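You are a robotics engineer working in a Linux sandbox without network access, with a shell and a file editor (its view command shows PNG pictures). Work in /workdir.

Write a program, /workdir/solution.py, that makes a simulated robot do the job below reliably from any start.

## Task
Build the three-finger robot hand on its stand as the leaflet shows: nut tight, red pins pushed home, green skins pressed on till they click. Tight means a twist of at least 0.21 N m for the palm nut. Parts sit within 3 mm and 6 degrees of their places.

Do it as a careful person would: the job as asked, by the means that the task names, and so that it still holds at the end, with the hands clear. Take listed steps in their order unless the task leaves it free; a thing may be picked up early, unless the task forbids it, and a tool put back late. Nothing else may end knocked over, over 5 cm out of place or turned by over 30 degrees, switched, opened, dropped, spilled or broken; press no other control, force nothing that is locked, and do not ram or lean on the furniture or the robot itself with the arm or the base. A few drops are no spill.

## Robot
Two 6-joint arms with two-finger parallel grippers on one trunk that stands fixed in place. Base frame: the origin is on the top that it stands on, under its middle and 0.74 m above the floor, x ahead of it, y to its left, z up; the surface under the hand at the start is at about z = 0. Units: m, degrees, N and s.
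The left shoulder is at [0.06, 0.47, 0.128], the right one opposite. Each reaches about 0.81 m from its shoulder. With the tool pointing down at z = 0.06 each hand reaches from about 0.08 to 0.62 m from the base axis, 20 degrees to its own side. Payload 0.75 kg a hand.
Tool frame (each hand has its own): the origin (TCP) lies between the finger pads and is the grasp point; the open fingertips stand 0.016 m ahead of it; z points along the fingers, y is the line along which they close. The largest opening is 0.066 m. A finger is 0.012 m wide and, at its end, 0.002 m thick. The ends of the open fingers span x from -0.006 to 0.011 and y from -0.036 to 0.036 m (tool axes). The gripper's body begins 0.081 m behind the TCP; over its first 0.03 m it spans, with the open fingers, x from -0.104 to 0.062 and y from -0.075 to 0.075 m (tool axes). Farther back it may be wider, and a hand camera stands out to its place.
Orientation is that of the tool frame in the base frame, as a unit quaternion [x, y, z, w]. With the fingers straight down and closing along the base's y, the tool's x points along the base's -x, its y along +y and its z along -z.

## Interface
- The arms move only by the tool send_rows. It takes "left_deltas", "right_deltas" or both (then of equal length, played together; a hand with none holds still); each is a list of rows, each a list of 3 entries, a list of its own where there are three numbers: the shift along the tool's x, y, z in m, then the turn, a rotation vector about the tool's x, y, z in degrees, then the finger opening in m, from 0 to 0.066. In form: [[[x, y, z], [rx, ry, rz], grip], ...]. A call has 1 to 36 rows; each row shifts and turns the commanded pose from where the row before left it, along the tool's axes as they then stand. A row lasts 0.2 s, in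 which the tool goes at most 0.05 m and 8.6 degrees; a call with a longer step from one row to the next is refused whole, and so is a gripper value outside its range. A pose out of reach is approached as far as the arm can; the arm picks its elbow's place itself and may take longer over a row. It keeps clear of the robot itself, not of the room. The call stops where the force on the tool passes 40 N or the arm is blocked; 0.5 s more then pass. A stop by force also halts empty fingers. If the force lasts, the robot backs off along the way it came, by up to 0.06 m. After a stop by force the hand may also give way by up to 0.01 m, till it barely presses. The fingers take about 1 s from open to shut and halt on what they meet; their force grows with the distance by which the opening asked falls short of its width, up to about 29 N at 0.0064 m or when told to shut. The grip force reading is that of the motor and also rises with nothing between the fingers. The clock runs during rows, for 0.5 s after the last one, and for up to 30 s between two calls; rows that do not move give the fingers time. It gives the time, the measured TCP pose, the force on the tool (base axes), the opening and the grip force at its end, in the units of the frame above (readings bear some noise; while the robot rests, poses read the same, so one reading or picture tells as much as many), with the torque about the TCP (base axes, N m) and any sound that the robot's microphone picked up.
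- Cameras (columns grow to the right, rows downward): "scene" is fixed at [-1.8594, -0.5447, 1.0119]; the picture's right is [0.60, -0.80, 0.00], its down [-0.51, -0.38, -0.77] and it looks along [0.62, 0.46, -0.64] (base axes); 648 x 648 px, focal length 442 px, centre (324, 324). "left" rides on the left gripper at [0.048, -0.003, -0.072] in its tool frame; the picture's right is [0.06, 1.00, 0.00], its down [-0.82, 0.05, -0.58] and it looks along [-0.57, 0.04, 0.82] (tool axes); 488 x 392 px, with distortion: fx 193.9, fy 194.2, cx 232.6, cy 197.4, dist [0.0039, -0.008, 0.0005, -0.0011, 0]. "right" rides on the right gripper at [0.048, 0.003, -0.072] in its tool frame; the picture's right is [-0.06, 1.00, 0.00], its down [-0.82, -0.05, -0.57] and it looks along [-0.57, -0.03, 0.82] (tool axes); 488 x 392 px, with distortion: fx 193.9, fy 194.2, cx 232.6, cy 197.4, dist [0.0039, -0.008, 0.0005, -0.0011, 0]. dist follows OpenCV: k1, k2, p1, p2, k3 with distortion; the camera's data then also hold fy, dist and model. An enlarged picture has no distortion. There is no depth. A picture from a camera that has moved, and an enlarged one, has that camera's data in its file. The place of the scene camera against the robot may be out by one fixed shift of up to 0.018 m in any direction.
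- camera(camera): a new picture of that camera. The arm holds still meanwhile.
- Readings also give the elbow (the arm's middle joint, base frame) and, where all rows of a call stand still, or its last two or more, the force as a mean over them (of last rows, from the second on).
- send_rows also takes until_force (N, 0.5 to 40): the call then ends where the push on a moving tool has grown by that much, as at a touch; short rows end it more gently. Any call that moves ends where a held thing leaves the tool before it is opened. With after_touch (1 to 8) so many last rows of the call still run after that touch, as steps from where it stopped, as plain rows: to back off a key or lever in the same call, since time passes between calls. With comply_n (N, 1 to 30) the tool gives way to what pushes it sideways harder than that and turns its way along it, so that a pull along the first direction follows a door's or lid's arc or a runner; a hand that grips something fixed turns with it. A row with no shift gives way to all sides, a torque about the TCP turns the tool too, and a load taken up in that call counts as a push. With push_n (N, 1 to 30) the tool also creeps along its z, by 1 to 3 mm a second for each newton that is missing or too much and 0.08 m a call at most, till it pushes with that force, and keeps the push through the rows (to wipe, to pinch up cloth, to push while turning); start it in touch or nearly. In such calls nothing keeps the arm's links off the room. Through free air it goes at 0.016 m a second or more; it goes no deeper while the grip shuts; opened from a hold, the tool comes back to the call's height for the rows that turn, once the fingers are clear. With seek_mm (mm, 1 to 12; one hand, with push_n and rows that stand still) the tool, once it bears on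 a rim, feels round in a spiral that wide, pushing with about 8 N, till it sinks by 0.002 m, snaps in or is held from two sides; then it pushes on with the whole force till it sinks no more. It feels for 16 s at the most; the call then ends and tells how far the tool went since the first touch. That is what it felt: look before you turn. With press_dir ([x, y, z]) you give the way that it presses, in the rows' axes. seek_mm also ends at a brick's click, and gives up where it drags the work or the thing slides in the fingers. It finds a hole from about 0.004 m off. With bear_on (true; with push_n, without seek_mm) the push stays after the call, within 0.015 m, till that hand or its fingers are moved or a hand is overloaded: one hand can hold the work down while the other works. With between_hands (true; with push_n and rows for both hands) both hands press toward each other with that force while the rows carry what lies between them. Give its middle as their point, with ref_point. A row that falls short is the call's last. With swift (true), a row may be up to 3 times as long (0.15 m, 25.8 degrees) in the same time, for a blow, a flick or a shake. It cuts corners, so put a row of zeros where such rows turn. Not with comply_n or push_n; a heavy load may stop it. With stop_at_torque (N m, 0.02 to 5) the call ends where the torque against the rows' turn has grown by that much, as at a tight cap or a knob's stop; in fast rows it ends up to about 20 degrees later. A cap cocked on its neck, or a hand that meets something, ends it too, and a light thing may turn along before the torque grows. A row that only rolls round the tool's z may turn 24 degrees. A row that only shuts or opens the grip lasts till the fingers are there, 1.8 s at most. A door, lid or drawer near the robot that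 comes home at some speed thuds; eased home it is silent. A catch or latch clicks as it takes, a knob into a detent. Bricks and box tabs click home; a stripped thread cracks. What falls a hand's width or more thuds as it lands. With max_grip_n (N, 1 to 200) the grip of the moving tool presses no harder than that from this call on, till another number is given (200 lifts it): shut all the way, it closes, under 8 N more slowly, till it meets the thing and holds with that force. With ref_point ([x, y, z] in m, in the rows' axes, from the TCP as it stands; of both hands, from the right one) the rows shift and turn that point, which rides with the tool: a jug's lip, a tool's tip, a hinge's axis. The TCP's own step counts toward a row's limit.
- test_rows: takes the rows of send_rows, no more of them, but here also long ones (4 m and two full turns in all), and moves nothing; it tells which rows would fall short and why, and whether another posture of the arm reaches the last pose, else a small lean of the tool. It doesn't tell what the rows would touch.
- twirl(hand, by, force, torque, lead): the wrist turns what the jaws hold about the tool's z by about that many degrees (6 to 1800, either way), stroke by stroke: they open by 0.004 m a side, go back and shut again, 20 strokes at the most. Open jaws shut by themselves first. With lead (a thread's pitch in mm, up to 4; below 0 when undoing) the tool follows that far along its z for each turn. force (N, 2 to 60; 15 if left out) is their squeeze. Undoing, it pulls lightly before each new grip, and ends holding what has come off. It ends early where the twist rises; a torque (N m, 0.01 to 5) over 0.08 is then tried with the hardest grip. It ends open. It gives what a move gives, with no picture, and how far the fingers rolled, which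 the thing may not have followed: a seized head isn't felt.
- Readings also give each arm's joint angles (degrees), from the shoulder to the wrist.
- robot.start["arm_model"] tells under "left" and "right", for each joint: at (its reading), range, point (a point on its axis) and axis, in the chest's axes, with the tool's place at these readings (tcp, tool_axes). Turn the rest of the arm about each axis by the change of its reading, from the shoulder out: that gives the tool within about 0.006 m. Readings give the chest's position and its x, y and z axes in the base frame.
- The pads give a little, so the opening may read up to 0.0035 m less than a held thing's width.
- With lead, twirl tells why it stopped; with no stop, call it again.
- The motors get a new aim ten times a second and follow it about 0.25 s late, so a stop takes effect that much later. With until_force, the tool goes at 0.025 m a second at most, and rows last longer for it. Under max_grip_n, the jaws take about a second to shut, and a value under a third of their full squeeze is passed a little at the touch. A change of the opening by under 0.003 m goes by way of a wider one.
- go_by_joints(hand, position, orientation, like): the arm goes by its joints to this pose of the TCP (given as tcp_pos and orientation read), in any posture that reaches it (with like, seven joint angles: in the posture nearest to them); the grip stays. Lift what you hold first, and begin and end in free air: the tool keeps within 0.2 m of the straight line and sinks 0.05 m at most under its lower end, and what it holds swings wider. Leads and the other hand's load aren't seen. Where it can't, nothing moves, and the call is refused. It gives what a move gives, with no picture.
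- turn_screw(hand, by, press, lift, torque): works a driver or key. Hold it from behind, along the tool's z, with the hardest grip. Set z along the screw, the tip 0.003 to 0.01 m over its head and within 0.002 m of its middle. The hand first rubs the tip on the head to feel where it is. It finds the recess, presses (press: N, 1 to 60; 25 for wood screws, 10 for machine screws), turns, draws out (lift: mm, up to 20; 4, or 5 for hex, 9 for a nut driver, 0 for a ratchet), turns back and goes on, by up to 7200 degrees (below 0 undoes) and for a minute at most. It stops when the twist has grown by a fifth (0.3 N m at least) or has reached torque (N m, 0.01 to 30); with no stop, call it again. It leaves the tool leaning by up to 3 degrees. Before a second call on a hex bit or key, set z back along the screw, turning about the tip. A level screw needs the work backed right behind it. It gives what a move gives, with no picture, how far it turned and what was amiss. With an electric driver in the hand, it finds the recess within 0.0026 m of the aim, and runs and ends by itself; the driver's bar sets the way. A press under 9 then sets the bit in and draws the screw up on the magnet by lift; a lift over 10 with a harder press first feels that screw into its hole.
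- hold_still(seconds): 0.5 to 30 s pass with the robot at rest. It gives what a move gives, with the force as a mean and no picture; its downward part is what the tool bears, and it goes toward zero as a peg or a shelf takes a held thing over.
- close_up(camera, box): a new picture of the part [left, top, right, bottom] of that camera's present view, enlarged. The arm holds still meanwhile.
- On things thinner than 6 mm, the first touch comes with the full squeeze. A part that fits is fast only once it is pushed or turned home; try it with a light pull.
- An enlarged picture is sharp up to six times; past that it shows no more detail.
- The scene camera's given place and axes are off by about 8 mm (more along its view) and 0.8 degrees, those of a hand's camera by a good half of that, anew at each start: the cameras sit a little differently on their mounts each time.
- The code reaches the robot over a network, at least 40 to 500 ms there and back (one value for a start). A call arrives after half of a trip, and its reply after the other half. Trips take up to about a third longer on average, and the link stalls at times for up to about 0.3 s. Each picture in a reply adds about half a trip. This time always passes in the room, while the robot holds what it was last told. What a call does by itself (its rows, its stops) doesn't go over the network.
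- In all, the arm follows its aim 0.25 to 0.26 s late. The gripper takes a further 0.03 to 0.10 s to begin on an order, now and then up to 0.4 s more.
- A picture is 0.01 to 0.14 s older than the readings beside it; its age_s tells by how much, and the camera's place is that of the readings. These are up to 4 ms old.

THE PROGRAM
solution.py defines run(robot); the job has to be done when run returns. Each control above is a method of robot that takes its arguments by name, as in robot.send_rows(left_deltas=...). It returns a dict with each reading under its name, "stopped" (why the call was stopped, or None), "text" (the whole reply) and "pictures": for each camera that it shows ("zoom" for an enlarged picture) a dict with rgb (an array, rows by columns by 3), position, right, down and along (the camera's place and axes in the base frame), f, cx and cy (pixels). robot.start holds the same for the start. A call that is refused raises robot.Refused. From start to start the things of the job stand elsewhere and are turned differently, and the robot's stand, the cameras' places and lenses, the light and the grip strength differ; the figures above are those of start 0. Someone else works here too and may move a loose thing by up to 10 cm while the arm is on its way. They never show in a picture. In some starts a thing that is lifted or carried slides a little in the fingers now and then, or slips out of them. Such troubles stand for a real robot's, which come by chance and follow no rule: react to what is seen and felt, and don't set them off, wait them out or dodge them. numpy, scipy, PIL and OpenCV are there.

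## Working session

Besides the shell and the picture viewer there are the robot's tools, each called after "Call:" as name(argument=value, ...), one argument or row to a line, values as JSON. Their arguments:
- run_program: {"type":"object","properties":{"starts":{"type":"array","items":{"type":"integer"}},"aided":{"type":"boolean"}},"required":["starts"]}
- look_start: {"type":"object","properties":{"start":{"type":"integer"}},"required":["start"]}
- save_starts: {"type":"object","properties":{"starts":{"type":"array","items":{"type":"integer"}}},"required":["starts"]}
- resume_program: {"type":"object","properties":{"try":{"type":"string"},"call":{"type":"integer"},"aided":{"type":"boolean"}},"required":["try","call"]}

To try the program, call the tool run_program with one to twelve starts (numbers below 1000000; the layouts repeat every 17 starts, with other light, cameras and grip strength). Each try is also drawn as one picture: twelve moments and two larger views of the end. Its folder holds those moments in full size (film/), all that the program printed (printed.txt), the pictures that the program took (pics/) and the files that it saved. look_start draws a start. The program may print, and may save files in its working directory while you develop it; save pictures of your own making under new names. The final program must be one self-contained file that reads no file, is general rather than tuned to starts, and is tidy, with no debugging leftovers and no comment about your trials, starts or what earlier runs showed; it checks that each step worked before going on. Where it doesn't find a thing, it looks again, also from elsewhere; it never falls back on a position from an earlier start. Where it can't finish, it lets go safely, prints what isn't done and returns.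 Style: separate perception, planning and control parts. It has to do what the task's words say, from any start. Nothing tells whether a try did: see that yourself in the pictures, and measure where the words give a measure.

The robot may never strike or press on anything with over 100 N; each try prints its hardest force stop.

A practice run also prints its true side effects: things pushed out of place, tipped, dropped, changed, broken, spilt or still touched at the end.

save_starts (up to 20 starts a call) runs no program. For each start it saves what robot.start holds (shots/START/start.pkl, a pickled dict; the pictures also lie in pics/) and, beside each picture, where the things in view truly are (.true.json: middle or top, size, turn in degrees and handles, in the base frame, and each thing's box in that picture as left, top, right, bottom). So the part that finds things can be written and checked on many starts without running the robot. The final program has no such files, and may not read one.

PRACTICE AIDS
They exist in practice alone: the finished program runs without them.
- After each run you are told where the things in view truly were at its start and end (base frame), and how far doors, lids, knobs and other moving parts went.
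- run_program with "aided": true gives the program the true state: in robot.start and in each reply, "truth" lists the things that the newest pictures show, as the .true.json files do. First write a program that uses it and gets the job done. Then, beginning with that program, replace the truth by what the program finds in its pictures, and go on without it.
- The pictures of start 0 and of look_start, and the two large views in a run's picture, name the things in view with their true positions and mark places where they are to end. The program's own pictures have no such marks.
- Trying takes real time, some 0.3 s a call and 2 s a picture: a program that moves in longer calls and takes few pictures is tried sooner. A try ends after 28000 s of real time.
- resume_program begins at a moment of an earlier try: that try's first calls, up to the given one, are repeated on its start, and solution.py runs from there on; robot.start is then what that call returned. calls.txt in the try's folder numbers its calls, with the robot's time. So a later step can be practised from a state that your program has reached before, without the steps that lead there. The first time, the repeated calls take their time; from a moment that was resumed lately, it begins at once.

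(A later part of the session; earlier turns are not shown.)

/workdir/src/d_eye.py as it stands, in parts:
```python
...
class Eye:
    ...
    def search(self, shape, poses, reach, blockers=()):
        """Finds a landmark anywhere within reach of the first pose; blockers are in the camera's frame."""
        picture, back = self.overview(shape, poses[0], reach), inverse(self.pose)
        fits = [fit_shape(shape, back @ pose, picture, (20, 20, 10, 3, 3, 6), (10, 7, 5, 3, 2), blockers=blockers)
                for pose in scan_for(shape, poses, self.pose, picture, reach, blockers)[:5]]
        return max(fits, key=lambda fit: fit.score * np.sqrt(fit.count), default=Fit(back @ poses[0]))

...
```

View /tmp/m1.png

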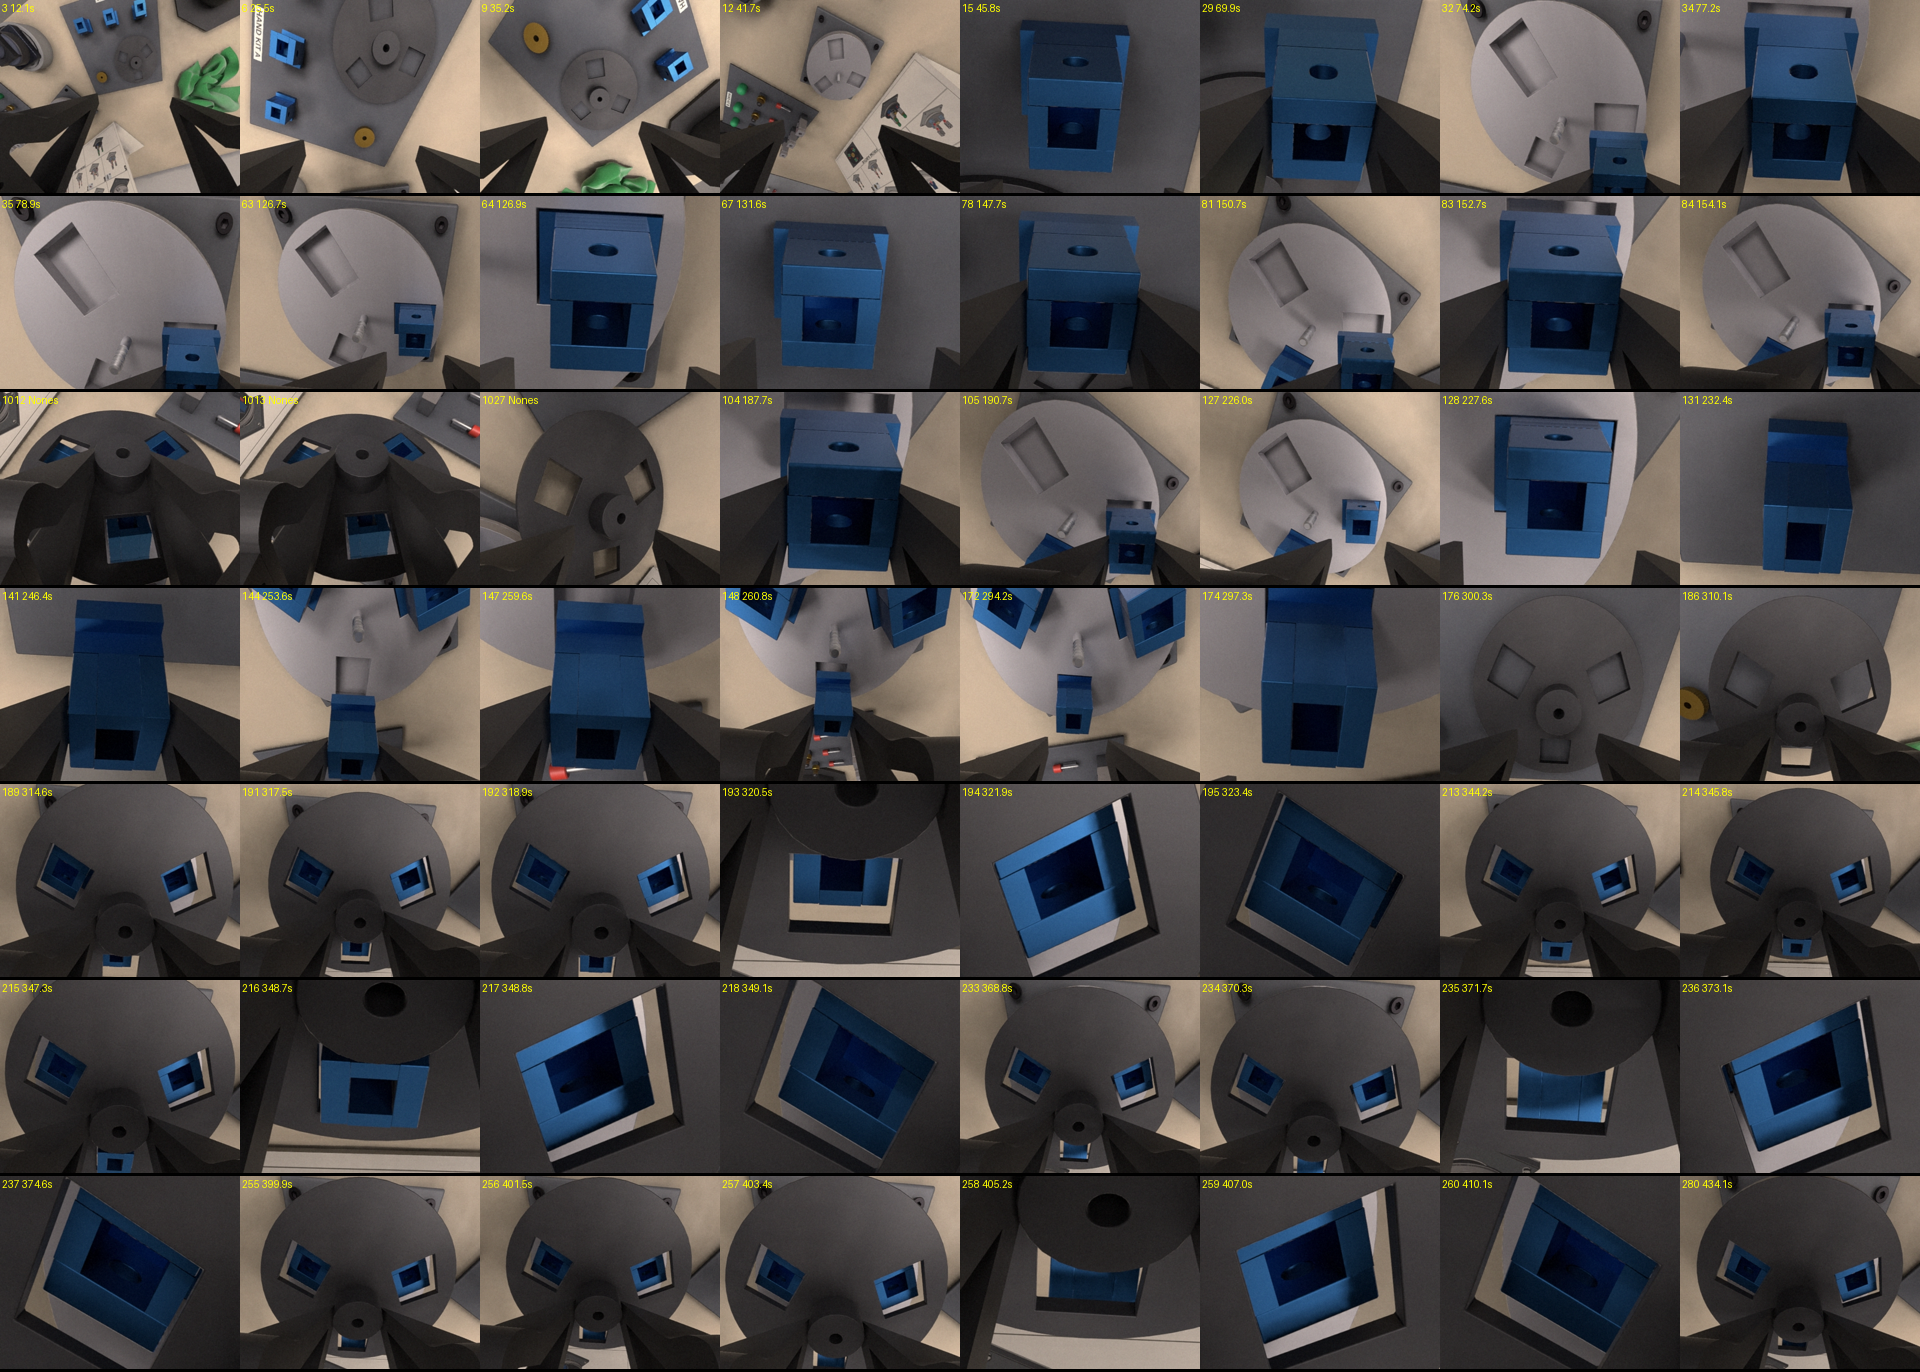

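```bash
cd /workdir; python3 - <<'E'
import glob,re
from PIL import Image, ImageDraw
def mont(fs,out,cols=4,w=470):
    rows=(len(fs)+cols-1)//cols
    M=Image.new('RGB',(cols*w,rows*int(w*.82)))
    for i,f in enumerate(fs):
        im=Image.open(f).convert('RGB'); im=im.resize((w,int(w*im.size[1]/im.size[0])))
        ImageDraw.Draw(im).text((2,2),f[5:19]+f[-13:],fill=(255,255,0))
        M.paste(im,((i%cols)*w,(i//cols)*int(w*.82)))
    M.save(out)
d='runs/033_start1008/pics/%03d_zoom.png'
fs=sorted(glob.glob('runs/033_start1008/pics/*_zoom.png'),key=lambda f:int(re.search(r'(\d+)_zoom',f).group(1)))
mont([d%n for n in (172,174,192,193,215,216,234,235)]+fs[-8:],'/tmp/m1.png')
out=[]
for s in range(1000,1012):
    fs=sorted(glob.glob(f'runs/033_start{s}/pics/*_zoom.png'),key=lambda f:int(re.search(r'(\d+)_zoom',f).group(1)))
    out.append(fs[-2])
mont(out,'/tmp/m2.png')
E
for s in 1000 1001 1002 1003 1004 1005 1006 1007 1009 1010 1011; do echo "== $s"; cat runs/033_start$s/printed.txt; tail -1 runs/033_start$s/calls.txt; done; ls runs/033_start1000/film
```

```text
== 1000
The hand is built.
682 1217.2 s send_rows
== 1001
The hand is built.
644 1407.9 s send_rows
== 1002
cover: it does not go in
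The hand is built.
745 1364.5 s send_rows
== 1003
nut: the fingers slid off it
nut: something is in the fingers' way
nut: it was not home
The hand is built.
786 1720.9 s send_rows
== 1004
knuckle: a move was stopped: stopped in row 8 (left hand): the held thing left the tool; the commanded pose is now the measured one
link: a move was stopped: stopped in row 9 (right hand): the held thing left the tool; the commanded pose is now the measured one
The hand is built.
703 1318.5 s send_rows
== 1005
The hand is built.
641 1179.3 s send_rows
== 1006
knuckle: it is not in its place
The hand is built.
648 1321.3 s send_rows
== 1007
nut: a move was stopped: stopped in row 10 (left hand): the held thing left the tool; the commanded pose is now the measured one
link: a move was stopped: stopped in row 9 (right hand): the held thing left the tool; the commanded pose is now the measured one
The hand is built.
786 1411.5 s send_rows
== 1009
The hand is built.
666 1445.4 s send_rows
== 1010
The hand is built.
715 1337.0 s send_rows
== 1011
pin: it does not go in
pin: it does not go in
pin: it does not go in
The hand is built.
941 1902.3 s send_rows
00_0s.png
01_42s.png
02_79s.png
03_138s.png
04_199s.png
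05_283s.png
06_397s.png
07_558s.png
08_730s.png
09_913s.png
10_1073s.png
11_1217s.png
```

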